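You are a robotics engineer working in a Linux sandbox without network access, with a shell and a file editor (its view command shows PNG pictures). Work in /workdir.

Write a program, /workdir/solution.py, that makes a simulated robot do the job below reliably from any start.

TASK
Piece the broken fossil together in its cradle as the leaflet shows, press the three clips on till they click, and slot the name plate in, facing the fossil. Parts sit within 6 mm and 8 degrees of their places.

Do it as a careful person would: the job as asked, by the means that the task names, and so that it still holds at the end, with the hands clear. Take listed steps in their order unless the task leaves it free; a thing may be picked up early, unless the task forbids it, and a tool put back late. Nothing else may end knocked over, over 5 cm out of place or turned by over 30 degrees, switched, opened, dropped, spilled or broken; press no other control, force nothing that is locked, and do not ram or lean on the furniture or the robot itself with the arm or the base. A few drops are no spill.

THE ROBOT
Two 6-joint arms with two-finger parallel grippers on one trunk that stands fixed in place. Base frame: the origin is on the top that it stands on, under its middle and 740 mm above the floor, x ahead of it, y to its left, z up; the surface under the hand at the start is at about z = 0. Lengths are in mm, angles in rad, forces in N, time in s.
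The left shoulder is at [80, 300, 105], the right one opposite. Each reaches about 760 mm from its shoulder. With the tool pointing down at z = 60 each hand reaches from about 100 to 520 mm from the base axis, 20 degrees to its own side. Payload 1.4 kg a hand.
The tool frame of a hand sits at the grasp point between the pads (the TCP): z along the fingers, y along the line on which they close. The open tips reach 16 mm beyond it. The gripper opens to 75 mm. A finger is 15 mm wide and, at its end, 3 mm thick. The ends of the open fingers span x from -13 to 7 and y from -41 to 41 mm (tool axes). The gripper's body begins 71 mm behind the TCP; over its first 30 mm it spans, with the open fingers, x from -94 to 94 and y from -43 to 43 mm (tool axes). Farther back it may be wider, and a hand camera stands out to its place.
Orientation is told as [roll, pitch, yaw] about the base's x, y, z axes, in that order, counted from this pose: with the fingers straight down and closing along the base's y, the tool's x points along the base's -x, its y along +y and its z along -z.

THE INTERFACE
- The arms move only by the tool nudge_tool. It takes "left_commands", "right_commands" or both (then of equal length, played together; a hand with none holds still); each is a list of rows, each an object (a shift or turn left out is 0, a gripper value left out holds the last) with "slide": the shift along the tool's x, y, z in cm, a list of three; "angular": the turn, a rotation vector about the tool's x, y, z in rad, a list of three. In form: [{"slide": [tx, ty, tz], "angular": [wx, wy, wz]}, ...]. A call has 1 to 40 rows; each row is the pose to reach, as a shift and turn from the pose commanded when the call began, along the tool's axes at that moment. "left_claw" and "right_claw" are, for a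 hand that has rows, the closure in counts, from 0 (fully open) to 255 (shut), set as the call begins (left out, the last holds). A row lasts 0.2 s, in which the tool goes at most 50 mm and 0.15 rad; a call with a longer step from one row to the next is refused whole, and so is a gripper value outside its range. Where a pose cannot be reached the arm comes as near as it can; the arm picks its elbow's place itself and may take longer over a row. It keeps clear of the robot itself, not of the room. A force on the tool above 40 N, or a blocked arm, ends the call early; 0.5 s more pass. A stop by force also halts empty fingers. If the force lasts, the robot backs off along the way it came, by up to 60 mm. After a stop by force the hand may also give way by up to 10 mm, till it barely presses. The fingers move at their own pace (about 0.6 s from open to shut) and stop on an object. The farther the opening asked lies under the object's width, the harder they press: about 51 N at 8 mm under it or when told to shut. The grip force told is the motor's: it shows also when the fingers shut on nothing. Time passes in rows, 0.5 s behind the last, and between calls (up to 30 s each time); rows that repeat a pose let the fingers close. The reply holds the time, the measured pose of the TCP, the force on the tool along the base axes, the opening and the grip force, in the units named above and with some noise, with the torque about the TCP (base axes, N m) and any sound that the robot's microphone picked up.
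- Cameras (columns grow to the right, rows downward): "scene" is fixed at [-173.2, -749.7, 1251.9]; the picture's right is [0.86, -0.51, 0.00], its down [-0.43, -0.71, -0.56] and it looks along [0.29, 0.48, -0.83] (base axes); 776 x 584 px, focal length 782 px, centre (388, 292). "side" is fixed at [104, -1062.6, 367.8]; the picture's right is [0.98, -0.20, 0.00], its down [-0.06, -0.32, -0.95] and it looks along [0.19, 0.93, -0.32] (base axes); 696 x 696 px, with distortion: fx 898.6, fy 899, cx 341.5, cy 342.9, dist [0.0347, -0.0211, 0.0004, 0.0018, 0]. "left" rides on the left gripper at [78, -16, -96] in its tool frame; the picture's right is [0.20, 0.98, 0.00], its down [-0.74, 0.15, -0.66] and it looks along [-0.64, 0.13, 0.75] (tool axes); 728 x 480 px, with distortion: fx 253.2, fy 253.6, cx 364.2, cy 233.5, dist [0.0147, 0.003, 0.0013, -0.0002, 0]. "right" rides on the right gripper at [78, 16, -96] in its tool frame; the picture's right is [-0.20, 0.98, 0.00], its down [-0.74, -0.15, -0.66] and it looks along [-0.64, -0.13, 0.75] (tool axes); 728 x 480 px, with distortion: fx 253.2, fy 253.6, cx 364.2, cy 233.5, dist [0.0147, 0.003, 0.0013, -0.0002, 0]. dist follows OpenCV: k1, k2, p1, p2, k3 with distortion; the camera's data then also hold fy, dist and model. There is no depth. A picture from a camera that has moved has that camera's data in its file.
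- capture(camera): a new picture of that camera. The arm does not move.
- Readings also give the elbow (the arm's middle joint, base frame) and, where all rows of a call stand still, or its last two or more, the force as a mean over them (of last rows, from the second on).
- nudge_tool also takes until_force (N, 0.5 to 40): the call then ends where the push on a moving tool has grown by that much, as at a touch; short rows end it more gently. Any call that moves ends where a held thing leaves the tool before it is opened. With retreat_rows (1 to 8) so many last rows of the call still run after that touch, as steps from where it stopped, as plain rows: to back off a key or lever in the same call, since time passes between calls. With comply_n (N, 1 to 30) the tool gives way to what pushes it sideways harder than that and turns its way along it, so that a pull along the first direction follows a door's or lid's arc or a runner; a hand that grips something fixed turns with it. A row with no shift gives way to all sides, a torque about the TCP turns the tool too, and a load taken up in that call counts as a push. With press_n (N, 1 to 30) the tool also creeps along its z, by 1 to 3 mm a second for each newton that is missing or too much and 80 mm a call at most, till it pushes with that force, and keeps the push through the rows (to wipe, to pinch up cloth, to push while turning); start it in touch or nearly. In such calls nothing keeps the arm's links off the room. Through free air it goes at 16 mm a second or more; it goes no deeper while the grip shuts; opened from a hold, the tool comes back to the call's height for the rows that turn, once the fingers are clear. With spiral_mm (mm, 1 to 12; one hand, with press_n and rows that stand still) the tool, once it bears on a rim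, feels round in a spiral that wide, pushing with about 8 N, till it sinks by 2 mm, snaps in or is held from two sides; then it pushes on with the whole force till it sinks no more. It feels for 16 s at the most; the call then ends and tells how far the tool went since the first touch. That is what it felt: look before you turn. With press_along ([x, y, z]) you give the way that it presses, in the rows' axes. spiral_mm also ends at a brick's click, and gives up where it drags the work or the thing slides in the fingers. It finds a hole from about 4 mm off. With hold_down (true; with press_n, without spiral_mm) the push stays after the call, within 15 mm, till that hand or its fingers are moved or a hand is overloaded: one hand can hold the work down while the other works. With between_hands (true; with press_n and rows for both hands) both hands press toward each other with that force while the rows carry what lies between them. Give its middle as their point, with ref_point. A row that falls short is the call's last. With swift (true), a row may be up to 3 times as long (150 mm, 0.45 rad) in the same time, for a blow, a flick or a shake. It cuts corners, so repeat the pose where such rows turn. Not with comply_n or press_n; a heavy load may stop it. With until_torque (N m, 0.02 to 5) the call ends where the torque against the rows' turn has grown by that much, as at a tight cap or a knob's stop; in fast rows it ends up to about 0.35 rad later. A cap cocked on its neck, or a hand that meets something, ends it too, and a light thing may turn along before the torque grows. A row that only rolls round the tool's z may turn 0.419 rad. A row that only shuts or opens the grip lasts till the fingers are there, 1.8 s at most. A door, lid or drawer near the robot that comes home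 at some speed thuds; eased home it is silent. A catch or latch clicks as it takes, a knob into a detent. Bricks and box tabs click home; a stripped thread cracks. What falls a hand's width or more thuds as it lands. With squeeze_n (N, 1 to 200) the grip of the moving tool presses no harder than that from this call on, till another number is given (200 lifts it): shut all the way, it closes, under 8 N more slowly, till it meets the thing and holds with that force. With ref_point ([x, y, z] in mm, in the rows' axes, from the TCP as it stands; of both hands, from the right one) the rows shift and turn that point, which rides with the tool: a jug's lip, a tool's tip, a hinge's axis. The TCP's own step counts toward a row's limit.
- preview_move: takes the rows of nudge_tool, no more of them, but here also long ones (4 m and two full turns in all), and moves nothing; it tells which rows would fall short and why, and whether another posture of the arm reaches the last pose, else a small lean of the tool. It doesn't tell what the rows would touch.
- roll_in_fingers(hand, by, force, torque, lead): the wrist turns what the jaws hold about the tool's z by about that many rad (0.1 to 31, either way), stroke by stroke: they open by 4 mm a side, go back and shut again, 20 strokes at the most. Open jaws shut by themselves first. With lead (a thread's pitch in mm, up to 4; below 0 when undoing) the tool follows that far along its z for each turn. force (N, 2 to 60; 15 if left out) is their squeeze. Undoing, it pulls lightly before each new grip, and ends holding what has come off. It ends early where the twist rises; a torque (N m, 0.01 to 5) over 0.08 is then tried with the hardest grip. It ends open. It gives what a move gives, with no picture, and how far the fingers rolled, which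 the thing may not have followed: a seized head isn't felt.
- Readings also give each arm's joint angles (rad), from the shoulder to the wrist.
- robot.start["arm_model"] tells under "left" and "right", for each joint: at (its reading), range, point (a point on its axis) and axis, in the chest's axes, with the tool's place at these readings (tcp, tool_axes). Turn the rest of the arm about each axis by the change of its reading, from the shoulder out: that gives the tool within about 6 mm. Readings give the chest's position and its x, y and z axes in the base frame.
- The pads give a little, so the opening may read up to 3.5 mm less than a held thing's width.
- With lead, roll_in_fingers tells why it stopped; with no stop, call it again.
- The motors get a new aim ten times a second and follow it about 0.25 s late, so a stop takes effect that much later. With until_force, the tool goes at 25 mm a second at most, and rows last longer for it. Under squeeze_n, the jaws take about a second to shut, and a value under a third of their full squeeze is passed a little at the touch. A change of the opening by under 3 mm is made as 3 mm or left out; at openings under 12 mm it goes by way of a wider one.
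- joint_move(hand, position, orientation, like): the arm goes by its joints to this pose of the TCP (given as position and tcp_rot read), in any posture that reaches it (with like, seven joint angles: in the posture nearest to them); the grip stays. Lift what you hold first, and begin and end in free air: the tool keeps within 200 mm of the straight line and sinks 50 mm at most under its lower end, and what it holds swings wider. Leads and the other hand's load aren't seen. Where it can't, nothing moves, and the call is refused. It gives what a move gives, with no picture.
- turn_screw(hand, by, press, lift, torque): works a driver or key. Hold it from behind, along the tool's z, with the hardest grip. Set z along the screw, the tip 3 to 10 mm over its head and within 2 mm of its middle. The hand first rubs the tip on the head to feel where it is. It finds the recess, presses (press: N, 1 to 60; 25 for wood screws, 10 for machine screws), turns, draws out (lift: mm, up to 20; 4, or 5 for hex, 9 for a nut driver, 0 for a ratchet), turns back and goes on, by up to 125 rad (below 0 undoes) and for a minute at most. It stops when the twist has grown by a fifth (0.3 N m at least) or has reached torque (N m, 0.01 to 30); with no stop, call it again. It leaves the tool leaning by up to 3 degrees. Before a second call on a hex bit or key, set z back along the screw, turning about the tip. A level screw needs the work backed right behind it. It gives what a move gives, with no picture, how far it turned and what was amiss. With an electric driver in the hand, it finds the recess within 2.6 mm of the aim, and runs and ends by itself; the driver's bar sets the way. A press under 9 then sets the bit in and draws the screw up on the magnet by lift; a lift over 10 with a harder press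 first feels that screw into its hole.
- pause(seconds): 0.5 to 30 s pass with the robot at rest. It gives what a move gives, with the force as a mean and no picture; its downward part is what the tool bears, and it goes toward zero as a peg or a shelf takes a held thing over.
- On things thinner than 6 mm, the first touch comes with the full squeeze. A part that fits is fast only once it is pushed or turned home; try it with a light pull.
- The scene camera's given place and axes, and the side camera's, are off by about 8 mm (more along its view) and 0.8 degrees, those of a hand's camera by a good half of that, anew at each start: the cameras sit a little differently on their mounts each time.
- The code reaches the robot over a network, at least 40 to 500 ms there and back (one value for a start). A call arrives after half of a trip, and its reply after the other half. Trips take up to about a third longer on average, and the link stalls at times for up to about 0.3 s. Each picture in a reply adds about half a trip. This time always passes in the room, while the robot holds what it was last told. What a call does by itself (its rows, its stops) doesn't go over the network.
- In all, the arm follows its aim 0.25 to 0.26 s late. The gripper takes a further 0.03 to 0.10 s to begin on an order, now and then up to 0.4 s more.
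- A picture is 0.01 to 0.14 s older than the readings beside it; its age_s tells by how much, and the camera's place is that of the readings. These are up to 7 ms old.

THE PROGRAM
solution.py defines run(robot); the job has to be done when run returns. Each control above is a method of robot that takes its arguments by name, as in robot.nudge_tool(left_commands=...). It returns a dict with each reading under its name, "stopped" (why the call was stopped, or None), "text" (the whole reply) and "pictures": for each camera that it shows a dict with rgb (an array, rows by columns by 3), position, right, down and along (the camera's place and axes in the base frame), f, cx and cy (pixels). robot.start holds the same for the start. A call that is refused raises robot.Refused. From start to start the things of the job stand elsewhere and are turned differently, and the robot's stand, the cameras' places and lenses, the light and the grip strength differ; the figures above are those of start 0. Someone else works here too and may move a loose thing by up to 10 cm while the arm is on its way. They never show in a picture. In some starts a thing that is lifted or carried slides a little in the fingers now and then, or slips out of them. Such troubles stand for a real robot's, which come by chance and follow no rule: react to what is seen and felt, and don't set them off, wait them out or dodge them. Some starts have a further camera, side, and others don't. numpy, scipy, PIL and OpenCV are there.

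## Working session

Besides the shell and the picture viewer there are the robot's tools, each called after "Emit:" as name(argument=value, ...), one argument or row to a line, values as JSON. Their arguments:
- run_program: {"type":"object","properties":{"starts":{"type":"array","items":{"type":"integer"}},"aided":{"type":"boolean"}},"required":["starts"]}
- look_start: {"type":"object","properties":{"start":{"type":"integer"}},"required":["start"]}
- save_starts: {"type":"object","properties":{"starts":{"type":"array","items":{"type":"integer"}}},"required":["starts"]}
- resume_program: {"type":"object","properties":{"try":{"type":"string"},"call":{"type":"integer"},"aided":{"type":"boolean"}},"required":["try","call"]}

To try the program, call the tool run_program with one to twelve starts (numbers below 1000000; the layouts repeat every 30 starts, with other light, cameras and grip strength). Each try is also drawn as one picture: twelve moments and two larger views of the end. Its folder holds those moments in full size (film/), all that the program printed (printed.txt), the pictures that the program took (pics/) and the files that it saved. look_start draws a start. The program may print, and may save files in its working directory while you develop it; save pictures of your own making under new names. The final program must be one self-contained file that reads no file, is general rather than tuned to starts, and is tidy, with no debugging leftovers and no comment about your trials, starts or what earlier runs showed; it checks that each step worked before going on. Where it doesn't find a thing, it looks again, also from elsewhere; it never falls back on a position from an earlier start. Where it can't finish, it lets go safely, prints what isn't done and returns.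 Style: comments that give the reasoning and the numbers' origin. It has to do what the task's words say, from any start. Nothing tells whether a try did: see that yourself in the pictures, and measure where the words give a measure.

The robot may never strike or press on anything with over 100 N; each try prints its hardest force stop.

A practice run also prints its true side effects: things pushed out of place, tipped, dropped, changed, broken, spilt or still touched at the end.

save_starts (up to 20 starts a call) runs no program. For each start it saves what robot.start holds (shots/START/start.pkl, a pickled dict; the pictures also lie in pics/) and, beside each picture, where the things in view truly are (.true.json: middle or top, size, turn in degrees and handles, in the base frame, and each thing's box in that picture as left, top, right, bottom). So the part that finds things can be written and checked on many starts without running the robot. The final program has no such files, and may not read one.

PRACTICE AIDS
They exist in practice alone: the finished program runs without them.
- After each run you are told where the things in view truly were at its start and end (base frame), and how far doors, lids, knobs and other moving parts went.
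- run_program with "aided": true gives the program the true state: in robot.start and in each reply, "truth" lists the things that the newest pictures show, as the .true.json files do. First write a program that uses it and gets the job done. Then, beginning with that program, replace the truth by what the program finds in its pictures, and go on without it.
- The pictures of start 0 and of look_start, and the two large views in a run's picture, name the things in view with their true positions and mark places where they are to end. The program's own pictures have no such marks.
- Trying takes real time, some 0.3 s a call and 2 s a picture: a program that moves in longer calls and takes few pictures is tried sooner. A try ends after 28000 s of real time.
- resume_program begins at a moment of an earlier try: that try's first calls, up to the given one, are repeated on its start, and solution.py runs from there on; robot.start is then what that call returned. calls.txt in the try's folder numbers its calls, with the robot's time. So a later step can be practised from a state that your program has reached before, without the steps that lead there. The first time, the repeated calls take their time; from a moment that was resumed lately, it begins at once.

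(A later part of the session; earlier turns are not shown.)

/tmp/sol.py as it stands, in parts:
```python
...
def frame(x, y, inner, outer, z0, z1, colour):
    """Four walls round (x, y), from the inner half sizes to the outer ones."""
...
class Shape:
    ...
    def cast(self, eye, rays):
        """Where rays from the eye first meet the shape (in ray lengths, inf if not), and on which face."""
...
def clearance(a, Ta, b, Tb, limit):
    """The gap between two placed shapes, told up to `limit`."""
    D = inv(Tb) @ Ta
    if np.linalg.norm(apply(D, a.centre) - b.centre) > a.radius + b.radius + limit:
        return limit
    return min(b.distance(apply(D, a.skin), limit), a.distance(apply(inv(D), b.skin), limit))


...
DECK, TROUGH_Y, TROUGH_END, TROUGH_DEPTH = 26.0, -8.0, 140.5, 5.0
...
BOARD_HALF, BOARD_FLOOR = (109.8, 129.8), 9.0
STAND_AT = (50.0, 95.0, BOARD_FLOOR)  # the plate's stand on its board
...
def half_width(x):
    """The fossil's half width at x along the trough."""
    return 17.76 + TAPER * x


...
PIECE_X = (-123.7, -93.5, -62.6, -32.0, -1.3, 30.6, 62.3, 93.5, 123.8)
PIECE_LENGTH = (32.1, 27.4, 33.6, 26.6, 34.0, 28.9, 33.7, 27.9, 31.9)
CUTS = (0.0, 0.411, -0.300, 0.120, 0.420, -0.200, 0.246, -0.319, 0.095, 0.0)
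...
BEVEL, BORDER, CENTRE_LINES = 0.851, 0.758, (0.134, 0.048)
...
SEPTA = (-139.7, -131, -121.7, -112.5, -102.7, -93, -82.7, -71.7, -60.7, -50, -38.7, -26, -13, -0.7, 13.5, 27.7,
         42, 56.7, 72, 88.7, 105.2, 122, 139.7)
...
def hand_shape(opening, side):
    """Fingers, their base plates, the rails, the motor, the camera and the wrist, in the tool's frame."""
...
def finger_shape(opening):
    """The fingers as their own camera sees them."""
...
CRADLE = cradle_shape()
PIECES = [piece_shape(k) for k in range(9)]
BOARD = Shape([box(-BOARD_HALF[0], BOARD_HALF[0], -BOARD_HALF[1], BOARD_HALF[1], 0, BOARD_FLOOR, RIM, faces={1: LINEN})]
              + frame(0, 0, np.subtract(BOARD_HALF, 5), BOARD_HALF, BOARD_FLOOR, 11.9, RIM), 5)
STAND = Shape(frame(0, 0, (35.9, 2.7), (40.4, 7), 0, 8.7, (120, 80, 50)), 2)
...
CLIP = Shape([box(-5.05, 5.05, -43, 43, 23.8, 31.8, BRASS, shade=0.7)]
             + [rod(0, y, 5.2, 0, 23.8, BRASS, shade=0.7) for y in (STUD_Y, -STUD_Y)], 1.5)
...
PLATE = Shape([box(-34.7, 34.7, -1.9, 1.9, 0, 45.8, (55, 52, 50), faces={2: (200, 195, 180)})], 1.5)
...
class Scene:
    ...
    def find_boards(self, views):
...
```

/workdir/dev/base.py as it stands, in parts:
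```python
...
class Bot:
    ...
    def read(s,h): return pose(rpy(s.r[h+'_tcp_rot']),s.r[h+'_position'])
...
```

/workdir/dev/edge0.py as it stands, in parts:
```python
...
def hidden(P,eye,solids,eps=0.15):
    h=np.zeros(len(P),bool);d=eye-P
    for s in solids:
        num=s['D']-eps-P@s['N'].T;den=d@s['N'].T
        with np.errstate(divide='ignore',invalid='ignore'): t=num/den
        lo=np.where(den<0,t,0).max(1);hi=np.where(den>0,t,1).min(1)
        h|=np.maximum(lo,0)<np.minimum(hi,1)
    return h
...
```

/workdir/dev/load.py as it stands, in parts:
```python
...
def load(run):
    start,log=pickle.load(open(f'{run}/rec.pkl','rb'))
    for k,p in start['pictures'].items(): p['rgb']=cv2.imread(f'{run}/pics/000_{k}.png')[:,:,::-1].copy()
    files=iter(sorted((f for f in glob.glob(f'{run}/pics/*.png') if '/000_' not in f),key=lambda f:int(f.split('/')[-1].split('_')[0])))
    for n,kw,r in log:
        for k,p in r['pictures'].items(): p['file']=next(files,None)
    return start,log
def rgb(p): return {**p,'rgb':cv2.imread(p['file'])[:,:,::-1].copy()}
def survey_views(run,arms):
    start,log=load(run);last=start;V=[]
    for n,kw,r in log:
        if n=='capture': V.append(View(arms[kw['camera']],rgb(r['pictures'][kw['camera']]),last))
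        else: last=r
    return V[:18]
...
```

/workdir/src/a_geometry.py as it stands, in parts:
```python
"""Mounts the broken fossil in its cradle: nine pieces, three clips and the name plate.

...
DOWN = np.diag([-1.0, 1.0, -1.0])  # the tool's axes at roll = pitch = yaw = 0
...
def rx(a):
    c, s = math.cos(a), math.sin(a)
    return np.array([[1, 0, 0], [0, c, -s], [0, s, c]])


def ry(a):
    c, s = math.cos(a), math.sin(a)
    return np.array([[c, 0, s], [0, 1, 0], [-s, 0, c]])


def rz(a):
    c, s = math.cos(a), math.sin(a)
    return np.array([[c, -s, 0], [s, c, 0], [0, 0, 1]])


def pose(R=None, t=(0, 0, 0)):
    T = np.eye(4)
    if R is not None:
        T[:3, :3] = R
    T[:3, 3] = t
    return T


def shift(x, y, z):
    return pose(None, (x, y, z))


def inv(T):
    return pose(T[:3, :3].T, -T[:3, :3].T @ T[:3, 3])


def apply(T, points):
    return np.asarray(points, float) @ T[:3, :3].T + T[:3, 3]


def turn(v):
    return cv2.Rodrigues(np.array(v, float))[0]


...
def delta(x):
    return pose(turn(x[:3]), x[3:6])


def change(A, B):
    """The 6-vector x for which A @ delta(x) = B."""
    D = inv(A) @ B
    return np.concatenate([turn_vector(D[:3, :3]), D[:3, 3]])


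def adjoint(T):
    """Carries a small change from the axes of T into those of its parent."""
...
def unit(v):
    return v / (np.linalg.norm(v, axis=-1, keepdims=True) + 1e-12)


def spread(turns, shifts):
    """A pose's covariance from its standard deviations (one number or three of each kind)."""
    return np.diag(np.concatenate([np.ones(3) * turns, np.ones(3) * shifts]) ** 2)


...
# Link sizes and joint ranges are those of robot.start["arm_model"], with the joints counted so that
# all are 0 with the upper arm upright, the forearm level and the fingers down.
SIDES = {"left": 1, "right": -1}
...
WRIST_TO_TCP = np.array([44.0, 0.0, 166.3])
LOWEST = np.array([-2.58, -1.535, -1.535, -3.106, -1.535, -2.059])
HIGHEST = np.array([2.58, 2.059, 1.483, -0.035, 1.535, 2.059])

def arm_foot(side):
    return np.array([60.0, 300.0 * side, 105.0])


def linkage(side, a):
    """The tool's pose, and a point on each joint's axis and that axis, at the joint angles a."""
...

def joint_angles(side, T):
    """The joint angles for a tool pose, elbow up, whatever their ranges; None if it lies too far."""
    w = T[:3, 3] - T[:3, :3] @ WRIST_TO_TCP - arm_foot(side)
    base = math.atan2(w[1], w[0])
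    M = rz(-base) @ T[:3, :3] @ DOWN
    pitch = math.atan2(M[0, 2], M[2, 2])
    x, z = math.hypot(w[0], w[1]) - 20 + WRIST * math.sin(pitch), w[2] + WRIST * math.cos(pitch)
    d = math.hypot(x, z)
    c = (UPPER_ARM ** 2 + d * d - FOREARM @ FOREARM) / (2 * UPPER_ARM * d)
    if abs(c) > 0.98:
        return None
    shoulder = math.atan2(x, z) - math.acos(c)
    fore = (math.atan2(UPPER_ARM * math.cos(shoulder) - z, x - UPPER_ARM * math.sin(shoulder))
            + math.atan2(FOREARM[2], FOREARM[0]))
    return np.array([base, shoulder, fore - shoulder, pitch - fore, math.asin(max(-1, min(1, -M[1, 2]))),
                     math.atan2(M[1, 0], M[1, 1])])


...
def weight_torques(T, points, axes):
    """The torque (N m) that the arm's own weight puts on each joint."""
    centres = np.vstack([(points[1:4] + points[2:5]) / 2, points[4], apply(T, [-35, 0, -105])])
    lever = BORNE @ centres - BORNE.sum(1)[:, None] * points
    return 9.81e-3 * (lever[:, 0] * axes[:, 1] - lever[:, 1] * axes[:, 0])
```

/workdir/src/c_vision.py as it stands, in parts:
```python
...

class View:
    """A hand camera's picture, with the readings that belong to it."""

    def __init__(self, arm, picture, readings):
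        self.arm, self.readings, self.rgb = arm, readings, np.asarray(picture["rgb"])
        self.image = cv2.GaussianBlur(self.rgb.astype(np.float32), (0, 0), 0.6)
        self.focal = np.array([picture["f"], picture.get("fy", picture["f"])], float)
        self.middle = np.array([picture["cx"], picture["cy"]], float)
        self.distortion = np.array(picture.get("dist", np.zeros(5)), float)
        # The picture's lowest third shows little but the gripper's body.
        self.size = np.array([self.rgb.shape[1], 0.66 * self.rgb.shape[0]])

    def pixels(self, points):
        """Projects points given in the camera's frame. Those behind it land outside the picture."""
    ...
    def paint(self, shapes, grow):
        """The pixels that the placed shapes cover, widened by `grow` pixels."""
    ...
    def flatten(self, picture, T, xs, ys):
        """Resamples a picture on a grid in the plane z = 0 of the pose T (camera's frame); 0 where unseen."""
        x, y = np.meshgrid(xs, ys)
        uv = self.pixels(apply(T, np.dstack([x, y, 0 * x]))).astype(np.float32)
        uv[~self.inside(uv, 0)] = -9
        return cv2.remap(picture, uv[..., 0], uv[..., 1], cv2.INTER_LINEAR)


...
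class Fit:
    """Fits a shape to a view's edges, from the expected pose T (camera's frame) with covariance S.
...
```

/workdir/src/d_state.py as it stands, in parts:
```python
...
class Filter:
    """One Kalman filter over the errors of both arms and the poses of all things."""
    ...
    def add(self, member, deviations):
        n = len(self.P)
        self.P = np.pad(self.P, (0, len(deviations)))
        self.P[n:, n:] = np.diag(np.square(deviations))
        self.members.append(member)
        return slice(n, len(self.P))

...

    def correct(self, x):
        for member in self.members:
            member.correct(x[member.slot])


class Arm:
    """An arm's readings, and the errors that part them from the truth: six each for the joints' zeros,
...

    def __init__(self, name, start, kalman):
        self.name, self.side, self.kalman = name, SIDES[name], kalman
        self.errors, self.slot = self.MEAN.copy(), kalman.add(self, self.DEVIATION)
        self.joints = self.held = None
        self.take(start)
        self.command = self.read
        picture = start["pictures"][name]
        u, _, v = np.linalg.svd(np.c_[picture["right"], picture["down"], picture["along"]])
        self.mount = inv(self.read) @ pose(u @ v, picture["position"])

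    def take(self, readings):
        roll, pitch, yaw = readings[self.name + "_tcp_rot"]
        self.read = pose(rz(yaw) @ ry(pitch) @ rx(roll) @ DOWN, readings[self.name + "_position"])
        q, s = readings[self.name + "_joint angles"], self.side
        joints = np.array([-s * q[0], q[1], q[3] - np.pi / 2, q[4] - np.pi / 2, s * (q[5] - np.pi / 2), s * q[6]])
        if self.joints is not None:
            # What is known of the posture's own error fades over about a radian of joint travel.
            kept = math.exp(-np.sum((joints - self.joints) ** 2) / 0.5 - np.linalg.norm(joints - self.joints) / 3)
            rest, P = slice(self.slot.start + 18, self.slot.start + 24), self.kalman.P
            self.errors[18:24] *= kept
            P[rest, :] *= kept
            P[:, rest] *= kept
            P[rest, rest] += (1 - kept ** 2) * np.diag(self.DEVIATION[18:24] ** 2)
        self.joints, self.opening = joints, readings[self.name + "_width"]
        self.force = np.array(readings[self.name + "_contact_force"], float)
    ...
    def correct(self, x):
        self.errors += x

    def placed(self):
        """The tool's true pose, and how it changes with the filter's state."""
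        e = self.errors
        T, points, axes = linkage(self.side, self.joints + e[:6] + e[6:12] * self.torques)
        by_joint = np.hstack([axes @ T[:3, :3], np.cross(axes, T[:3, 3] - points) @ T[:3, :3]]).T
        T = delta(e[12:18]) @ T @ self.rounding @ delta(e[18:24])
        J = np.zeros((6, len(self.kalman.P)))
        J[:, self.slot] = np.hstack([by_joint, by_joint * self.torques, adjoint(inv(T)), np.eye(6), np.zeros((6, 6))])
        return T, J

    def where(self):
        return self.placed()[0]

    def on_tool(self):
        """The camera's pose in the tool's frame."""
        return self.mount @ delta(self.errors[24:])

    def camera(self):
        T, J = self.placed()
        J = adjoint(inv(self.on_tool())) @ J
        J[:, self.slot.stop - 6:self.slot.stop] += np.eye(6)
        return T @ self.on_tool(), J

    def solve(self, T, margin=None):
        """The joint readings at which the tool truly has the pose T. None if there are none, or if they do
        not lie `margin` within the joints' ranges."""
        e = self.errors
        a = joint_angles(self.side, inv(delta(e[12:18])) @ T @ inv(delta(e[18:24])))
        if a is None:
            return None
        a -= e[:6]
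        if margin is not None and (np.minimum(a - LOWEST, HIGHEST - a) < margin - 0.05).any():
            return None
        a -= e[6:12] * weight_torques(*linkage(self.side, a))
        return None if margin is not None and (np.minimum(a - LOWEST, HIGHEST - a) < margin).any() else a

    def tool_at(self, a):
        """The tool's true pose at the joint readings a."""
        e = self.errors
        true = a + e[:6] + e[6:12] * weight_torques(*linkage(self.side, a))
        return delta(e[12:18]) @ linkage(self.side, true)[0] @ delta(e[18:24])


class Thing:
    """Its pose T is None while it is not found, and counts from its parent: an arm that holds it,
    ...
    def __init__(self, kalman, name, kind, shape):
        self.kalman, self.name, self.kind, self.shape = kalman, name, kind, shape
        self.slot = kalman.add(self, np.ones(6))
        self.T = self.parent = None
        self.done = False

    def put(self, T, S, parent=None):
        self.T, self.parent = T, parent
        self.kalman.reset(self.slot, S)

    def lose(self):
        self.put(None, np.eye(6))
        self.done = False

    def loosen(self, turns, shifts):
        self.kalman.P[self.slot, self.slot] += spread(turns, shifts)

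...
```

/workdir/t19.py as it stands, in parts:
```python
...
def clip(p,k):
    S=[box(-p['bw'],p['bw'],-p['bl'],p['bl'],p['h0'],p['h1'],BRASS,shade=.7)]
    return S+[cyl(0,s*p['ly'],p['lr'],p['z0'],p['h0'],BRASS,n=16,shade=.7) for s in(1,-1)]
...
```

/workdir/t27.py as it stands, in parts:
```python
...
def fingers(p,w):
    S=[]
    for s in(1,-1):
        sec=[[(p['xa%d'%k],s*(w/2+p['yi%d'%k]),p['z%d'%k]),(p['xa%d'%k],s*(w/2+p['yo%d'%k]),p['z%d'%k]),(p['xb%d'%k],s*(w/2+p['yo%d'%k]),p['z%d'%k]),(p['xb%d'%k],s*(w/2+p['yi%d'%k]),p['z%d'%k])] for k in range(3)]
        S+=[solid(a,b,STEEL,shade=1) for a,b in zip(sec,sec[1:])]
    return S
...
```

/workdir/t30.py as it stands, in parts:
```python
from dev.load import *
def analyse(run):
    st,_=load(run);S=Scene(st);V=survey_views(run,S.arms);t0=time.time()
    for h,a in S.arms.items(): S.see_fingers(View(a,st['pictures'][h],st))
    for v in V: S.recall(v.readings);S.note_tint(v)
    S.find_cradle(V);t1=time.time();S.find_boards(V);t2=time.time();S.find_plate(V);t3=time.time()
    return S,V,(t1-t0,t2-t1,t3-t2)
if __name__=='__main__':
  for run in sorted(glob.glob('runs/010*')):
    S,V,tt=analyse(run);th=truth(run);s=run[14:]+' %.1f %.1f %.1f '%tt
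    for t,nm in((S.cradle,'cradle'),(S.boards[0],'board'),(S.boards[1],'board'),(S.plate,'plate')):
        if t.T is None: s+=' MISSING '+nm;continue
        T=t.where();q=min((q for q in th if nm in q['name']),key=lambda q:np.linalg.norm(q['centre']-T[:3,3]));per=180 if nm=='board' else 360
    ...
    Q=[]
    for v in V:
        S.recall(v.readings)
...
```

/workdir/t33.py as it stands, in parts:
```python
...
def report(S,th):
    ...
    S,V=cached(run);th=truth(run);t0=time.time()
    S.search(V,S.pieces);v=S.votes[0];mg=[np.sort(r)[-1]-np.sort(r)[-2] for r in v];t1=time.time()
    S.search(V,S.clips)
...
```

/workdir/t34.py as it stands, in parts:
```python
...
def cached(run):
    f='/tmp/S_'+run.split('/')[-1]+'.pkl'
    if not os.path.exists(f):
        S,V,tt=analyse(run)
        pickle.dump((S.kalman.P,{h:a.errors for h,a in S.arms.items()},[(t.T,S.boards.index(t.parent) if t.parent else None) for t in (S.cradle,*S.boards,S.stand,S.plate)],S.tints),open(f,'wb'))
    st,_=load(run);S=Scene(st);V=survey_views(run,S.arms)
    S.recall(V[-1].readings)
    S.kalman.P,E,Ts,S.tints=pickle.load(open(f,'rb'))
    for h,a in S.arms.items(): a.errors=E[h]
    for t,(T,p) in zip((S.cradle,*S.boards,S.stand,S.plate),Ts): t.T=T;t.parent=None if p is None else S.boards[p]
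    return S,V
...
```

```bash
cd /workdir && python - <<'E'
s=open('src/a_geometry.py').read()
s=s.replace('''elbow up, whatever their ranges; None if it lies too far."""''','''elbow up, whatever their ranges. Too far a pose stretches the elbow."""''')
s=s.replace('''    if abs(c) > 0.98:
        return None
    shoulder = math.atan2(x, z) - math.acos(c)
''','''    shoulder = math.atan2(x, z) - math.acos(max(-1, min(1, c)))
''')
s=s.replace("LOWEST = np.array([-2.58, -1.535, -1.535,","LOWEST = np.array([-2.58, -1.535, -0.95,")
s=s.replace("# all are 0 with the upper arm upright, the forearm level and the fingers down.","# all are 0 with the upper arm upright, the forearm level and the fingers down. The elbow's range is\n# cut short of its full stretch.")
s=s.replace('''def arm_foot(side):''','''def spare_travel(a):
    return np.minimum(a - LOWEST, HIGHEST - a).min()


def arm_foot(side):''')
open('src/a_geometry.py','w').write(s)

s=open('src/d_state.py').read()
a=s.index("    def __init__(self, name, start, kalman):");b=s.index("    def correct(self, x):\n        self.errors")
s=s[:a]+'''    def __init__(self, name, start, kalman):
        self.name, self.side, self.kalman = name, SIDES[name], kalman
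        self.errors, self.slot = self.MEAN.copy(), kalman.add(self, self.DEVIATION)
        tool, self.opening = self.reading(start)
        self.mount = inv(tool) @ camera_pose(start["pictures"][name])
        self.joints = self.command = joint_angles(self.side, tool)

    def reading(self, reply):
        roll, pitch, yaw = reply[self.name + "_tcp_rot"]
        return pose(rz(yaw) @ ry(pitch) @ rx(roll) @ DOWN, reply[self.name + "_position"]), reply[self.name + "_width"]

    def take(self, tool, opening):
        """What is known of a posture's own error fades over about a radian of joint travel."""
        joints = joint_angles(self.side, tool)
        travel = np.linalg.norm(joints - self.joints)
        kept = math.exp(-2 * travel ** 2 - travel / 3)
        rest, P = slice(self.slot.start + 18, self.slot.start + 24), self.kalman.P
        self.errors[18:24] *= kept
        P[rest, :] *= kept
        P[:, rest] *= kept
        P[rest, rest] += (1 - kept ** 2) * np.diag(self.DEVIATION[18:24] ** 2)
        self.joints, self.opening = joints, opening

'''+s[b:]
a=s.index("    def placed(self):\n        \"\"\"The tool's true pose");b=s.index("    def on_tool(self):")
s=s[:a]+'''    def placed(self):
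        """The tool's true pose, and how it changes with the filter's state."""
        e, torques = self.errors, weight_torques(*linkage(self.side, self.joints))
        T, points, axes = linkage(self.side, self.joints + e[:6] + e[6:12] * torques)
        by_joint = jacobian(T, points, axes)
        T = delta(e[12:18]) @ T @ delta(e[18:24])
        J = np.zeros((6, len(self.kalman.P)))
        J[:, self.slot] = np.hstack([by_joint, by_joint * torques, adjoint(inv(T)), np.eye(6), np.zeros((6, 6))])
        return T, J

    def where(self):
        return self.tool_at(self.joints)

'''+s[b:]
a=s.index("    def solve(self, T, margin=None):");b=s.index("    def tool_at(")
s=s[:a]+'''    def solve(self, T, margin):
        """The joint readings at which the tool truly has the pose T; None unless `margin` within their ranges."""
        e = self.errors
        true = joint_angles(self.side, inv(delta(e[12:18])) @ T @ inv(delta(e[18:24])))
        a = true - e[:6]
        if spare_travel(a) < margin - 0.06:
            return None
        for _ in range(2):
            a = true - e[:6] - e[6:12] * weight_torques(*linkage(self.side, a))
        return a if spare_travel(a) >= margin else None

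'''+s[b:]
s=s.replace("self.T = self.parent = None\n","self.T = self.parent = self.grip = None\n")
open('src/d_state.py','w').write(s)

s=open('src/a_geometry.py').read()
s=s.replace('''def joint_angles(side, T):''','''def jacobian(T, points, axes):
    """How the tool's pose changes with each joint."""
    return np.hstack([axes @ T[:3, :3], np.cross(axes, T[:3, 3] - points) @ T[:3, :3]]).T


def joint_angles(side, T):''')
open('src/a_geometry.py','w').write(s)

s=open('src/c_vision.py').read()
s=s.replace('''class View:
    """A hand camera's picture, with the readings that belong to it."""

    def __init__(self, arm, picture, readings):
        self.arm, self.readings, self.rgb = arm, readings, np.asarray(picture["rgb"])
''','''def camera_pose(picture):
    u, _, v = np.linalg.svd(np.c_[picture["right"], picture["down"], picture["along"]])
    return pose(u @ v, picture["position"])


class View:
    """A hand camera's picture, with both arms' readings at that moment."""

    def __init__(self, arm, picture, readings):
        self.arm, self.rgb = arm, np.asarray(picture["rgb"])
        self.readings = {**readings, arm: (camera_pose(picture) @ inv(arm.mount), readings[arm][1])}
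''')
open('src/c_vision.py','w').write(s)
E
cat > src/e_scene.py <<'E'


def ramp(v, low, high):
    return np.clip((v - low) / (high - low), 0, 1)


PATTERN_STEP, PATTERN_YAWS = 1.3, np.radians(np.arange(0, 360, 10))


def top_patterns():
    """The pieces' tops as seen from above at each yaw: masks, and patterns of length 1 and mean 0."""
    x, y = np.meshgrid(*[np.arange(-62, 63) / 3 * PATTERN_STEP] * 2)
    masks, patterns = [], []
    for k, yaw in itertools.product(range(9), PATTERN_YAWS):
        u, v = x * math.cos(yaw) + y * math.sin(yaw), y * math.cos(yaw) - x * math.sin(yaw)
        w = half_width(u + PIECE_X[k])
        f = abs(v / w)
        bowed = u + PIECE_X[k] - 0.5 * w * f * f
        arc = np.array(SEPTA)[np.searchsorted(np.add(SEPTA[1:], SEPTA[:-1]) / 2, bowed)]
        white = (abs(bowed - arc) < 0.06 * w) | (f > BORDER) | (f > CENTRE_LINES[1]) & (f < CENTRE_LINES[0])
        on = (f < 1) & (u - v * CUTS[k] > -PIECE_LENGTH[k] / 2) & (u - v * CUTS[k + 1] < PIECE_LENGTH[k] / 2)
        pattern = cv2.GaussianBlur(np.where(f > BEVEL, 0.45, np.where(white, 1, 0.62)), (0, 0), 2.2)[2::3, 2::3]
        on = on[2::3, 2::3]
        masks.append(on.ravel())
        patterns.append(unit((on * (pattern - pattern[on].mean())).ravel()))
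    return np.array(masks, np.float32).T, np.array(patterns, np.float32).T


PATTERN_MASKS, PATTERNS = top_patterns()
SEEN = 0.45  # the least quality of a fit that shows a thing; on a bare background it stays under 0.25
TABLE_X, TABLE_Y = (70, 560), (-680, 680)  # where the hands can reach things
CLIP_RESTS = (np.eye(3), ry(np.pi / 2))  # on its legs, on its side
ASLANT = [turn(0.4 * rz(a)[:, 0]) for a in np.arange(6) * np.pi / 3]  # a piece that leans on a board's edge
Sighting = collections.namedtuple("Sighting", "score part middle T S fit view")


class Scene:
    """The things of the job, and how pictures find and follow them."""

    def __init__(self, start):
        kalman = self.kalman = Filter()
        self.arms = [Arm(name, start, kalman) for name in SIDES]
        self.fingers = Thing(kalman, "fingers", "fingers", None)
        self.cradle = Thing(kalman, "cradle", "cradle", CRADLE)
        self.boards = [Thing(kalman, "board", "board", BOARD) for _ in range(2)]
        self.stand = Thing(kalman, "stand", "stand", STAND)
        self.pieces = [Thing(kalman, f"piece {9 - k} from the wide end", "piece", PIECES[k]) for k in range(9)]
        self.clips = [Thing(kalman, f"clip {k + 1}", "clip", CLIP) for k in range(3)]
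        self.plate = Thing(kalman, "name plate", "plate", PLATE)
        self.parts = self.pieces + self.clips + [self.plate]
        self.tints = {arm: [] for arm in self.arms}
        self.update(start)

    def found(self):
        return [t for t in [self.cradle, *self.boards, self.stand, *self.parts] if t.T is not None]

    def loose(self, kind):
        """The parts of a kind that are neither home nor in a hand, found or not."""
        return [t for t in self.parts if t.kind == kind and not t.done and not isinstance(t.parent, Arm)]

    def held(self, arm):
        return next((t for t in self.parts if t.parent is arm), None)

    def update(self, reply):
        self.readings = {arm: arm.reading(reply) for arm in self.arms}
        self.recall(self.readings)

    def recall(self, readings):
        for arm in self.arms:
            arm.take(*readings[arm])

    def replay(self, views):
        """Goes through views with the arms as they stood in each."""
        for view in views:
            self.recall(view.readings)
            yield view
        self.recall(self.readings)

    def floor(self, points):
        """The height of the table, a board, the cradle or a rim under each of the points."""
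        flat = np.atleast_2d(points) * [1, 1, 0]
        height = np.zeros(len(flat))
        for thing, top in [(self.cradle, DECK)] + [(board, BOARD_FLOOR) for board in self.boards]:
            if thing.T is not None:
                beyond = (abs(apply(inv(thing.T), flat)) - thing.shape.high)[:, :2].max(1)
                height[beyond < 0] = top + 3
                height[beyond < -5] = top
        return height

    def resting(self, part, T, yaw, sideways):
        """Sets a pose down on what lies under it. Gives the pose and its covariance: on level ground only
        yaw and sideways shift are in doubt, on a rim or the cradle also tilt and height."""
        corners = apply(T, part.shape.corners)
        lowest = corners[:, 2].min()
        feet = corners[corners[:, 2] < lowest + 12]
        heights = self.floor(np.vstack([feet + (x, y, 0) for x in (-3, 3) for y in (-3, 3)]))
        level = np.ptp(heights) == 0 and heights[0] < DECK and abs(T[2, :3]).max() > 0.999
        S = spread((0.004, 0.004, yaw), (sideways, sideways, 0.25)) if level else spread(max(yaw, 0.1), max(sideways, 4))
        turned = adjoint(pose(T[:3, :3].T))
        return shift(0, 0, (heights.min() + np.median(heights)) / 2 - lowest) @ T, turned @ S @ turned.T

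    # Following things whose poses are roughly known

    def in_camera(self, view, thing):
        """A thing's expected pose in the camera's frame, its covariance, and its change with the state."""
        (C, by_camera), (T, by_thing) = view.arm.camera(), thing.placed()
        T = inv(C) @ T
        J = by_thing - adjoint(inv(T)) @ by_camera
        return T, J @ self.kalman.P @ J.T + spread(0.001, 0.12), J

    def hands(self, view):
        C = inv(view.arm.camera()[0])
        return [(hand_shape(round(arm.opening), arm.side), C @ arm.where()) for arm in self.arms]

    def around(self, view, but):
        """Everything but one thing, placed in the camera's frame."""
        C = inv(view.arm.camera()[0])
        placed = [(t.shape, C @ t.where()) for t in self.found() if t is not but]
        return placed if but is self.fingers else placed + self.hands(view)

    def fit(self, view, thing, moved=0):
        T, S, _ = self.in_camera(view, thing)
        return Fit(view, thing.shape, T, S + moved, self.around(view, thing))

    def accept(self, view, thing, fit):
        """The Kalman update. The fit has already weighed the picture against the expectation."""
        for _ in range(3):
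            T, S, J = self.in_camera(view, thing)
            gain = np.linalg.solve(S, J @ self.kalman.P).T
            x = change(T, fit.T)
            self.kalman.correct(gain @ x)
            if np.linalg.norm(x[:3]) < 0.02 and np.linalg.norm(x[3:]) < 4:
                break
        P = self.kalman.P - gain @ (S - np.linalg.inv(np.linalg.inv(S) + fit.H)) @ gain.T
        self.kalman.P = (P + P.T) / 2

    def follow(self, view, thing, moved=None):
        """Measures a thing in a view. True if it is there, False if it should show but does not, else None.
        `moved` is the covariance of a push or slip; it is believed only if the picture then fits clearly better."""
        fit = self.fit(view, thing)
        span = thing.shape.radius * view.focal[0] / np.linalg.norm(apply(fit.T, thing.shape.centre))
        if fit.length < min(max(80, 2 * span), 400):
            return None
        if moved is not None:
            other = self.fit(view, thing, moved)
            if other.quality > max(SEEN, fit.quality + 0.07) and other.length > 0.7 * fit.length:
                thing.loosen(moved)
                fit = other
        if fit.quality < SEEN:
            return False
        self.accept(view, thing, fit)
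        return True

    def see_fingers(self, view):
        """The fingers' outline tells how the camera sits on its mount."""
        self.fingers.shape = finger_shape(view.arm.opening)
        self.fingers.put(np.eye(4), spread(0.003, 0.2), view.arm)
        self.follow(view, self.fingers)
        self.fingers.lose()

    def calibrate(self, views, thing):
        """Follows a thing through the views, the nearest first, so that each fit helps the next."""
        distances = {view: np.linalg.norm(thing.middle() - view.arm.camera()[0][:3, 3]) for view in self.replay(views)}
        for view in self.replay(sorted((v for v in views if distances[v] < 260 + thing.shape.radius), key=distances.get)):
            self.follow(view, thing)

    # Finding things

    def bare(self, view, known):
        """The pixels that show neither the hands nor the known things."""
        C = inv(view.arm.camera()[0])
        return ~(view.paint(self.hands(view), 8) | view.paint([(t.shape, C @ t.where()) for t in known], 3))

    def hues(self, view):
        """Pictures of log(red / green) and log(green / blue), less the table's own, which takes out the cast."""
        return -np.diff(np.log(view.image + 4)) - np.median(self.tints[view.arm], 0).astype(np.float32)

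    def note_tint(self, view):
        """Nothing large in view is less yellow than the table."""
        hues = -np.diff(np.log(view.image[:200:4, ::4] + 4))[self.bare(view, [])[:200:4, ::4]]
        self.tints[view.arm].append(np.median(hues[hues.sum(1) <= np.percentile(hues.sum(1), 35)], 0))

    def from_above(self, view, picture, z, xs, ys):
        return view.flatten(picture.astype(np.float32), inv(view.arm.camera()[0]) @ shift(0, 0, z), xs, ys)

    def find_large(self, views, thing, z, features, template, yaws):
        """Slides a top view of the cradle or a board over the pictures, and fits the best matches."""
        step, matches, tries = 6, [], []
        xs, ys = np.arange(-130, 760, step), np.arange(-800, 800, step)
        x, y = np.meshgrid(*[np.arange(-32, 33) * step] * 2)
        templates = [template(x * math.cos(a) + y * math.sin(a), y * math.cos(a) - x * math.sin(a)).astype(np.float32)
                     for a in yaws]
        thing.T = None
        others = [t for t in self.found() if t.parent is None and t not in self.parts]
        for view in self.replay(views):
            eye = view.arm.camera()[0][:3, 3]
            near = ys[abs(ys - eye[1]) < 480]
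            seen = self.from_above(view, features(self.hues(view)) * self.bare(view, others)[..., None], z, xs, near)
            seen[(xs < TABLE_X[0]) | (xs > TABLE_X[1]) | (np.hypot(xs - eye[0], near[:, None] - eye[1]) > 380)] = 0
            if (seen[..., 0] > 0.5).sum() > 50:
                scores = np.array([cv2.matchTemplate(seen, t, cv2.TM_CCORR) for t in templates])
                k, row, column = np.unravel_index(scores.argmax(), scores.shape)
                matches.append((scores.max(), view, pose(rz(yaws[k]), (xs[column + 32], near[row + 32], 0))))
        guesses = {view: T for _, view, T in sorted(matches, key=lambda m: -m[0])[:3]
                   if all(np.linalg.norm(T[:3, 3] - other.T[:3, 3]) > 130 for other in others)}
        S = spread((0.001, 0.001, 0.06), (12, 12, 0.2))
        for view in self.replay(guesses):
            # The cradle's colours lie nearly the same when it is turned end for end about its trough.
            for T in [guesses[view]] + [guesses[view] @ pose(rz(np.pi), (0, 2 * TROUGH_Y, 0))] * (thing is self.cradle):
                thing.put(T, S)
                tries.append((self.fit(view, thing), view, T))
        thing.lose()
        tries = [t for t in tries if t[0].quality > SEEN and t[0].length > 600]
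        if tries:
            fit, view, T = max(tries, key=lambda t: t[0].quality * t[0].length ** 0.15)
            thing.put(T, S)
            for _ in self.replay([view]):
                self.accept(view, thing, fit)
            self.calibrate([v for v in views if v is not view], thing)

    def find_cradle(self, views):
        def features(hues):
            felt = ramp(hues[..., 0], 0.5, 0.7) * ramp(hues[..., 1], 0.3, 0.15)
            return 2 * np.dstack([ramp(hues.sum(2), 0.45, 0.65) * (1 - felt), felt]) - [1, 0.3]

        def template(x, y):
            body = (abs(x) < 157) & (abs(y) < 65)
            trough = (abs(x) < TROUGH_END) & (abs(y - TROUGH_Y) < half_width(x))
            felt = trough & (x < min([TROUGH_END] + [p.T[0, 3] - 16 for p in self.pieces if p.done]))
            return np.dstack([1.5 * (body & ~trough) - 0.5 * ((abs(x) < 177) & (abs(y) < 85)), 3.0 * felt - 0.5 * body])

        self.find_large(views, self.cradle, DECK, features, template, np.radians(np.arange(0, 360, 7.5)))

    def find_board(self, views, board):
        def features(hues):
            return np.dstack([2 * ramp(hues.sum(2), 0.06, 0.14) * ramp(hues[..., 0], 0.6, 0.5) - 1] * 2)

        def template(x, y):
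            beyond = np.maximum(abs(x) - BOARD_HALF[0], abs(y) - BOARD_HALF[1])
            return np.dstack([1.5 * (beyond < 0) - 0.5 * (beyond < 25)] * 2)

        self.find_large(views, board, BOARD_FLOOR, features, template, np.radians(np.arange(0, 180, 6)))

    def find_plate(self, views):
        """The stand sits in a corner of one board, with the print toward the board's middle."""
        tries, S = [], spread((0.04, 0.005, 0.02), (1, 1, 0.5))
        for view in self.replay(views):
            for board, half_turn in itertools.product([b for b in self.boards if b.T is not None], (0, np.pi)):
                place = pose(rz(half_turn)) @ shift(*STAND_AT)
                self.plate.put(place, S, board)
                eye = apply(inv(self.plate.where()), view.arm.camera()[0][:3, 3])
                if eye[1] < -25 and np.linalg.norm(eye) < 380:
                    tries.append((self.fit(view, self.plate), board, place))
        self.plate.lose()
        tries = [t for t in tries if t[0].quality > SEEN + 0.05 and t[0].length > 130]
        if tries:
            _, board, place = max(tries, key=lambda t: t[0].quality * t[0].length ** 0.3)
            self.stand.put(place, spread(0.002, 0.2), board)
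            self.plate.put(place, S, board)
            self.calibrate(views, self.plate)

    def colour_map(self, view, kind, known):
        """From 1 where a pixel has the colour of that kind of part to -1 where it has not; 0 where it is hidden."""
        hues = self.hues(view)
        if kind == "clip":  # yellower than wood; glare may be anything
            match = np.maximum(ramp(hues[..., 1] - hues[..., 0], 0.14, 0.28), 0.5 * ramp(view.image[..., 1], 215, 235))
            match = cv2.morphologyEx(match, cv2.MORPH_CLOSE, np.ones((5, 5)))
        else:  # darker than the ground about it, once the white lines are rubbed out
            light = view.image.max(2)
            small = cv2.resize(light, None, fx=0.125, fy=0.125, interpolation=cv2.INTER_AREA)
            ground = cv2.blur(cv2.morphologyEx(small, cv2.MORPH_CLOSE, np.ones((15, 15))), (5, 5))
            dark = cv2.erode(light, np.ones((5, 5))) / (1 + cv2.resize(ground, light.shape[::-1]))
            match = ramp(dark, 0.68, 0.52) * ramp(hues[..., 0], 0.35, 0.2)
        return (2 * match - 1) * self.bare(view, known)

    def blobs(self, view, colours):
        """The places where a colour map is densest, at half the height of a part on what lies there."""
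        eye, z = view.arm.camera()[0][:3, 3], 20.0
        xs = np.arange(*TABLE_X, 2.0)
        ys = np.arange(max(TABLE_Y[0], eye[1] - 330), min(TABLE_Y[1], eye[1] + 330), 2.0)
        density = cv2.GaussianBlur(np.maximum(self.from_above(view, colours, z, xs, ys), 0), (0, 0), 5.5)
        rows, columns = np.nonzero((density == cv2.dilate(density, np.ones((19, 19)))) & (density > 0.3))
        rays = [r for r in np.c_[xs[columns], ys[rows], np.full(len(rows), z)] - eye if np.linalg.norm(r) < -1.8 * r[2]]
        return [eye + r * (self.floor(eye + r)[0] + 11 - eye[2]) / r[2] for r in rays]

    def try_pose(self, view, part, T, S):
        """Fits a part at a guessed pose, and leaves what is known of it as it was."""
        C, J = view.arm.camera()
        T = inv(C) @ T
        J = adjoint(inv(T)) @ J
        return Fit(view, part.shape, T, S + J @ self.kalman.P @ J.T, self.around(view, part))

    def read_top(self, view, place, tilt):
        """Which piece's top shows near a place? Gives (likeness, piece, pose) for each."""
        C, plane = view.arm.camera()[0], pose(tilt, place) @ shift(0, 0, 9)
        steps = np.arange(-32, 33) * PATTERN_STEP
        grey = cv2.GaussianBlur(view.image.mean(2), (0, 0), 0.6 * view.focal[0] / np.linalg.norm(place - C[:3, 3]))
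        top = np.sqrt(view.flatten(grey, inv(C) @ plane, steps, steps))
        patches = np.lib.stride_tricks.sliding_window_view(top - top.mean(), (41, 41)).reshape(625, -1)
        variance = (patches * patches) @ PATTERN_MASKS - (patches @ PATTERN_MASKS) ** 2 / PATTERN_MASKS.sum(0)
        likeness = ((patches @ PATTERNS) / np.sqrt(np.maximum(variance, 1))).reshape(25, 25, 9, -1)
        guesses = []
        for k, piece in enumerate(self.pieces):
            row, column, yaw = np.unravel_index(likeness[:, :, k].argmax(), likeness[:, :, k].shape)
            T = plane @ pose(rz(PATTERN_YAWS[yaw]), (steps[column + 20], steps[row + 20], -20))
            guesses.append((likeness[:, :, k].max(), piece, T))
        return guesses

    def match_silhouette(self, view, colours, place, part, rest):
        """The pose in a way of resting whose silhouette covers a colour map best: (score, part, pose)."""
        eye, step, best = view.arm.camera()[0][:3, 3], 1.5, []
        seen = self.from_above(view, colours, place[2], *(place[k] + np.arange(-72, 73) * step for k in (0, 1)))
        for yaw in np.radians(np.arange(0, 360, 8)):
            R = rz(yaw) @ rest
            T = pose(R, place - np.r_[(R @ part.shape.centre)[:2], 11 + (part.shape.corners @ R[2]).min()])
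            silhouette = np.zeros((85, 85), np.uint8)
            for hull in part.shape.hulls:
                rays = apply(T, hull) - eye
                flat = (eye + rays * (place[2] - eye[2]) / rays[:, 2:] - place)[:, :2] / step + 42
                cv2.fillConvexPoly(silhouette, cv2.convexHull((flat * 8).astype(np.int32)), 1, shift=3)
            template = (1.4 * silhouette - 0.4 * cv2.dilate(silhouette, np.ones((7, 7), np.uint8))).astype(np.float32)
            _, score, _, (column, row) = cv2.minMaxLoc(cv2.matchTemplate(seen, template, cv2.TM_CCORR))
            best.append((score / abs(template).sum(), part, shift((column - 30) * step, (row - 30) * step, 0) @ T))
        return max(best, key=lambda g: g[0])

    def sightings(self, view, kind, known, thorough=False, near=None):
        """The loose parts of a kind that a view may show besides the known things."""
        colours, seen, loose = self.colour_map(view, kind, known), [], self.loose(kind)
        for place in self.blobs(view, colours):
            if near is not None and np.linalg.norm(place - near) > loose[0].shape.radius:
                continue
            if kind == "clip":
                guesses = [self.match_silhouette(view, colours, place, loose[0], rest) for rest in CLIP_RESTS]
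            else:
                guesses = [g for tilt in [np.eye(3)] + ASLANT * thorough for g in self.read_top(view, place, tilt)
                           if g[1] in loose]
                guesses = sorted(guesses, key=lambda g: -g[0])[:8 if thorough else 4]
                guesses = [g for g in guesses if g[0] > guesses[0][0] - 0.17]
            for likeness, part, T in guesses:
                if likeness > 0.28:
                    T, S = self.resting(part, T, 0.08, 2.5)
                    fit = self.try_pose(view, part, T, S)
                    if fit.quality > SEEN and fit.length > 110:
                        middle = apply(view.arm.camera()[0] @ fit.T, part.shape.centre)
                        seen.append(Sighting(likeness + 2 * fit.quality - 1.2, part, middle, T, S, fit, view))
        return seen

    def search(self, views, kind, thorough=False):
        """Looks for the parts of a kind that are not found. All sightings of a spot vote on which part is there."""
        loose, spots = self.loose(kind), []
        missing = [t for t in loose if t.T is None]
        known = [t for t in self.found() if t not in [self.cradle, *self.boards]]
        for view in self.replay(views if missing else []):
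            for new in self.sightings(view, kind, known, thorough):
                spot = next((s for s in spots if np.linalg.norm(s[0].middle - new.middle) < 20), None)
                spots.append([new]) if spot is None else spot.append(new)
        votes = np.zeros((len(spots), len(loose)))
        for (i, spot), (j, part) in itertools.product(enumerate(spots), enumerate(loose)):
            votes[i, j] = np.linalg.norm([max(s.score, 0) for s in spot if s.part.shape is part.shape])
        # A spot that looks clearly more like a piece known elsewhere is left alone.
        votes *= (votes > 0.25) & (votes > 0.7 * votes.max(1, initial=0)[:, None]) & [t in missing for t in loose]
        for i, j in sorted(zip(*linear_sum_assignment(-votes)), key=lambda pair: -votes[pair]):
            part = loose[j]
            if votes[i, j] > 0:
                best = max((s for s in spots[i] if s.part.shape is part.shape), key=lambda s: s.score)
                if all(clearance(part.shape, best.T, t.shape, t.where(), 1) > -4 for t in loose if t.T is not None):
                    part.put(best.T, best.S)
                    for view in self.replay([best.view]):
                        self.accept(view, part, best.fit)
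                    self.calibrate([v for v in views if v is not best.view], part)

    def confirm(self, view, part):
        """Does a close view show this very part where it is expected? No other guess may fit better."""
        fit = self.fit(view, part, spread(0.02, 1))
        if fit.quality < SEEN:
            return False
        if part.kind != "plate":
            others = [t for t in self.found() if t not in [part, self.cradle, *self.boards]]
            T, part.T = part.T, None
            rivals = self.sightings(view, part.kind, others, near=apply(view.arm.camera()[0] @ fit.T, part.shape.centre))
            part.T = T
            if any(rival.fit.quality > fit.quality + 0.05 for rival in rivals):
                return False
        part.loosen(spread(0.02, 1))
        self.accept(view, part, fit)
        return True
E
python - <<'E'
s=open('/workdir/src/d_state.py').read()
s=s.replace('''    def loosen(self, turns, shifts):
        self.kalman.P[self.slot, self.slot] += spread(turns, shifts)''','''    def loosen(self, S):
        self.kalman.P[self.slot, self.slot] += S''')
open('/workdir/src/d_state.py','w').write(s)
s=open('/workdir/dev/load.py').read()
s=s.replace("V.append(View(arms[kw['camera']],rgb(r['pictures'][kw['camera']]),last))","V.append(View(arms[kw['camera']=='right'],rgb(r['pictures'][kw['camera']]),{a:a.reading(last) for a in arms}))")
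open('/workdir/dev/load.py','w').write(s)
s=open('/workdir/t30.py').read()
s=s.replace("for h,a in S.arms.items(): S.see_fingers(View(a,st['pictures'][h],st))","for a in S.arms: S.see_fingers(View(a,st['pictures'][a.name],S.readings))").replace("S.find_boards(V)","[S.find_board(V,b) for b in S.boards]")
open('/workdir/t30.py','w').write(s)
s=open('/workdir/t34.py').read()
s=s.replace("{h:a.errors for h,a in S.arms.items()}","[a.errors for a in S.arms]").replace(",S.tints),open(f,'wb'))",",list(S.tints.values())),open(f,'wb'))").replace("S.kalman.P,E,Ts,S.tints=pickle","S.kalman.P,E,Ts,tints=pickle").replace("for h,a in S.arms.items(): a.errors=E[h]","for a,e,t in zip(S.arms,E,tints): a.errors=e;S.tints[a]=t").replace("    S.recall(V[-1].readings)\n","")
open('/workdir/t34.py','w').write(s)
s=open('/workdir/t33.py').read()
a=s.index("    S.search(V,S.pieces)")
s=s[:a]+"""    S.search(V,'piece');t1=time.time();S.search(V,'clip');t2=time.time();S.search(V,'piece',True)
    print(run,'%.1f %.1f %.1f'%(t1-t0,t2-t1,time.time()-t2),'plate',S.plate.T is not None,'\\n  ',report(S,th),flush=True)
"""
open('/workdir/t33.py','w').write(s)
E
cd /workdir; rm /tmp/S_*; export OMP_NUM_THREADS=1 OPENBLAS_NUM_THREADS=1; (python t33.py 0 > /tmp/o0 2>&1 & sleep 1; python t33.py 1 > /tmp/o1 2>&1; wait); cat /tmp/o0 /tmp/o1
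```

```text
runs/010_start1 13.1 3.5 0.0 plate True 
    (-11,1,-0|1,0) (-10,2,-0|0,0) (-12,2,-1|-0,0) (-12,1,-1|-0,0) (-10,2,-1|0,0) (-11,1,-0|-0,1) (-10,1,-3|-0,-0) (-10,2,-1|-0,0) (-11,3,-1|-0,0)
    (-11,3,1|94/90) (-10,3,2|7/7) (-10,1,2|94/90) nclips 3
runs/010_start12 15.0 2.5 0.0 plate True 
    (-6,5,-1|1,0) (5,5,-0|2,0) (-7,7,-0|2,0) (-5,3,-1|1,0) (6,8,-1|1,0) (-9,3,-1|1,1) (-6,7,-1|1,0) (6,7,-1|2,0) (-7,6,-1|2,0)
    (8,4,2|8/7) (10,7,2|7/7) (8,13,-1|90/90) nclips 3
runs/010_start19 12.4 2.9 0.0 plate True 
    (1,-3,-0|-0,0) (0,-2,-0|0,0) (1,-2,-0|-0,0) (1,-2,0|-0,1) (-0,-3,-1|-0,0) (1,-1,-1|-0,0) (1,-3,-1|-0,0) (0,-2,-1|-0,0) (2,-1,-1|-0,0)
    (-0,-2,2|6/7) (-0,-2,-1|90/90) (1,-2,-1|90/90) nclips 3
runs/010_start24 12.8 2.7 0.0 plate True 
    (-6,7,-0|1,0) (10,11,-0|2,0) (-9,7,3|1,1) (-7,5,1|2,0) (5,8,-1|1,0) (-8,9,-1|1,0) (-6,8,-1|1,0) (6,7,-1|1,0) (-7,7,-1|1,0)
    (8,8,-1|90/90) (4,5,-1|8/7) (5,7,-1|90/90) nclips 3
runs/010_start3 11.1 2.6 0.0 plate True 
    (-6,-3,-0|-0,0) (-8,-1,-0|-1,0) (-5,-3,-0|0,0) (-6,-2,-1|-0,0) (-8,-3,-1|-0,1) (-6,-2,-1|-0,0) (-5,-3,-1|-0,0) (-9,-2,-1|-1,0) (-6,-2,-1|-0,0)
    (-10,-2,-1|90/90) (-11,-1,-1|90/90) (-11,-2,-1|90/90) nclips 3
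runs/010_start7 12.5 1.9 0.0 plate True 
    (4,-0,-1|-0,0) (-4,-1,-0|-1,0) (3,-3,2|-1,1) (1,-2,-0|-1,2) (-3,-3,-1|-0,0) (4,-0,-1|0,3) (3,-3,-2|-1,0) (-4,-2,-1|-1,0) (3,-2,-1|-1,0)
    (-7,-0,0|7/7) (-6,-2,-1|90/90) (-7,-2,2|7/7) nclips 3
runs/010_start10 14.6 2.0 0.0 plate True 
    (-0,0,-0|-0,0) (-2,0,-0|-0,0) (-1,-0,-0|-1,0) (-2,-0,0|0,1) (-2,-1,-1|-0,0) (-1,-0,-1|-0,0) (-1,-1,-1|-0,-0) (-1,1,-1|-0,0) (-1,0,-1|0,0)
    (-2,1,1|7/7) (-2,-0,-0|0/0) (-3,1,3|89/90) nclips 3
runs/010_start15 14.4 2.0 0.0 plate True 
    (-5,3,-0|0,0) (0,4,-0|0,0) (-5,4,-0|0,0) (-3,3,1|1,0) (1,4,-1|1,0) (-4,3,-0|1,0) (-5,4,-1|1,0) (0,3,-1|0,0) (-4,4,-1|0,0)
    (1,3,0|5/7) (2,3,1|85/90) (2,5,1|6/7) nclips 3
runs/010_start22 13.5 2.8 0.0 plate True 
    (-0,-3,-1|-2,0) (-18,0,-0|-2,0) (-4,-0,-1|-2,0) (-6,-2,-1|-1,0) (-18,-2,-1|-2,0) (-2,1,-1|-2,0) (-4,-4,-1|-2,1) (-18,-2,-1|-1,0) (-3,-3,-1|-2,0)
    (-20,-3,-1|90/90) (27,7,-1|90/90) (-20,-6,-0|7/7) nclips 3
runs/010_start27 11.3 2.6 0.0 plate True 
    (-11,2,-0|-0,0) (-6,3,-1|-0,0) (-12,3,-0|-0,0) (-11,2,-0|0,0) (-7,2,-1|0,0) (-12,3,-2|-0,3) (-11,2,-1|-0,0) (-5,1,-3|1,2) (-9,3,-4|0,1)
    (-8,3,-0|0/0) (-8,3,-1|90/90) (-8,3,-1|90/90) nclips 3
runs/010_start4 13.2 2.7 0.0 plate True 
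    (13,-3,-0|-2,0) (-1,-5,-0|-1,0) (17,-6,-0|-1,0) (14,-3,-0|-2,0) (2,-7,-1|-1,0) (17,-3,-1|-1,0) (14,-6,-1|-1,0) (1,-5,-1|-1,0) (17,-5,-1|-2,0)
    (-2,-3,-0|7/7) (2,0,-1|90/90) (-0,-8,-2|7/7) nclips 3
runs/010_start8 12.4 2.5 22.1 plate True 
    (-9,-1,1|-1,-1) (-11,-2,-0|-1,0) (-9,-2,-0|-1,0) (-8,-1,-1|-0,0) (-10,-4,-3|-1,1) (-9,0,-2|-2,4) (-8,-1,-2|-0,1) (-11,-3,-1|-1,0) (-9,-1,-1|-0,0)
    (-12,-2,3|86/90) (-12,-3,1|7/7) (-11,-3,-1|90/90) nclips 3
```

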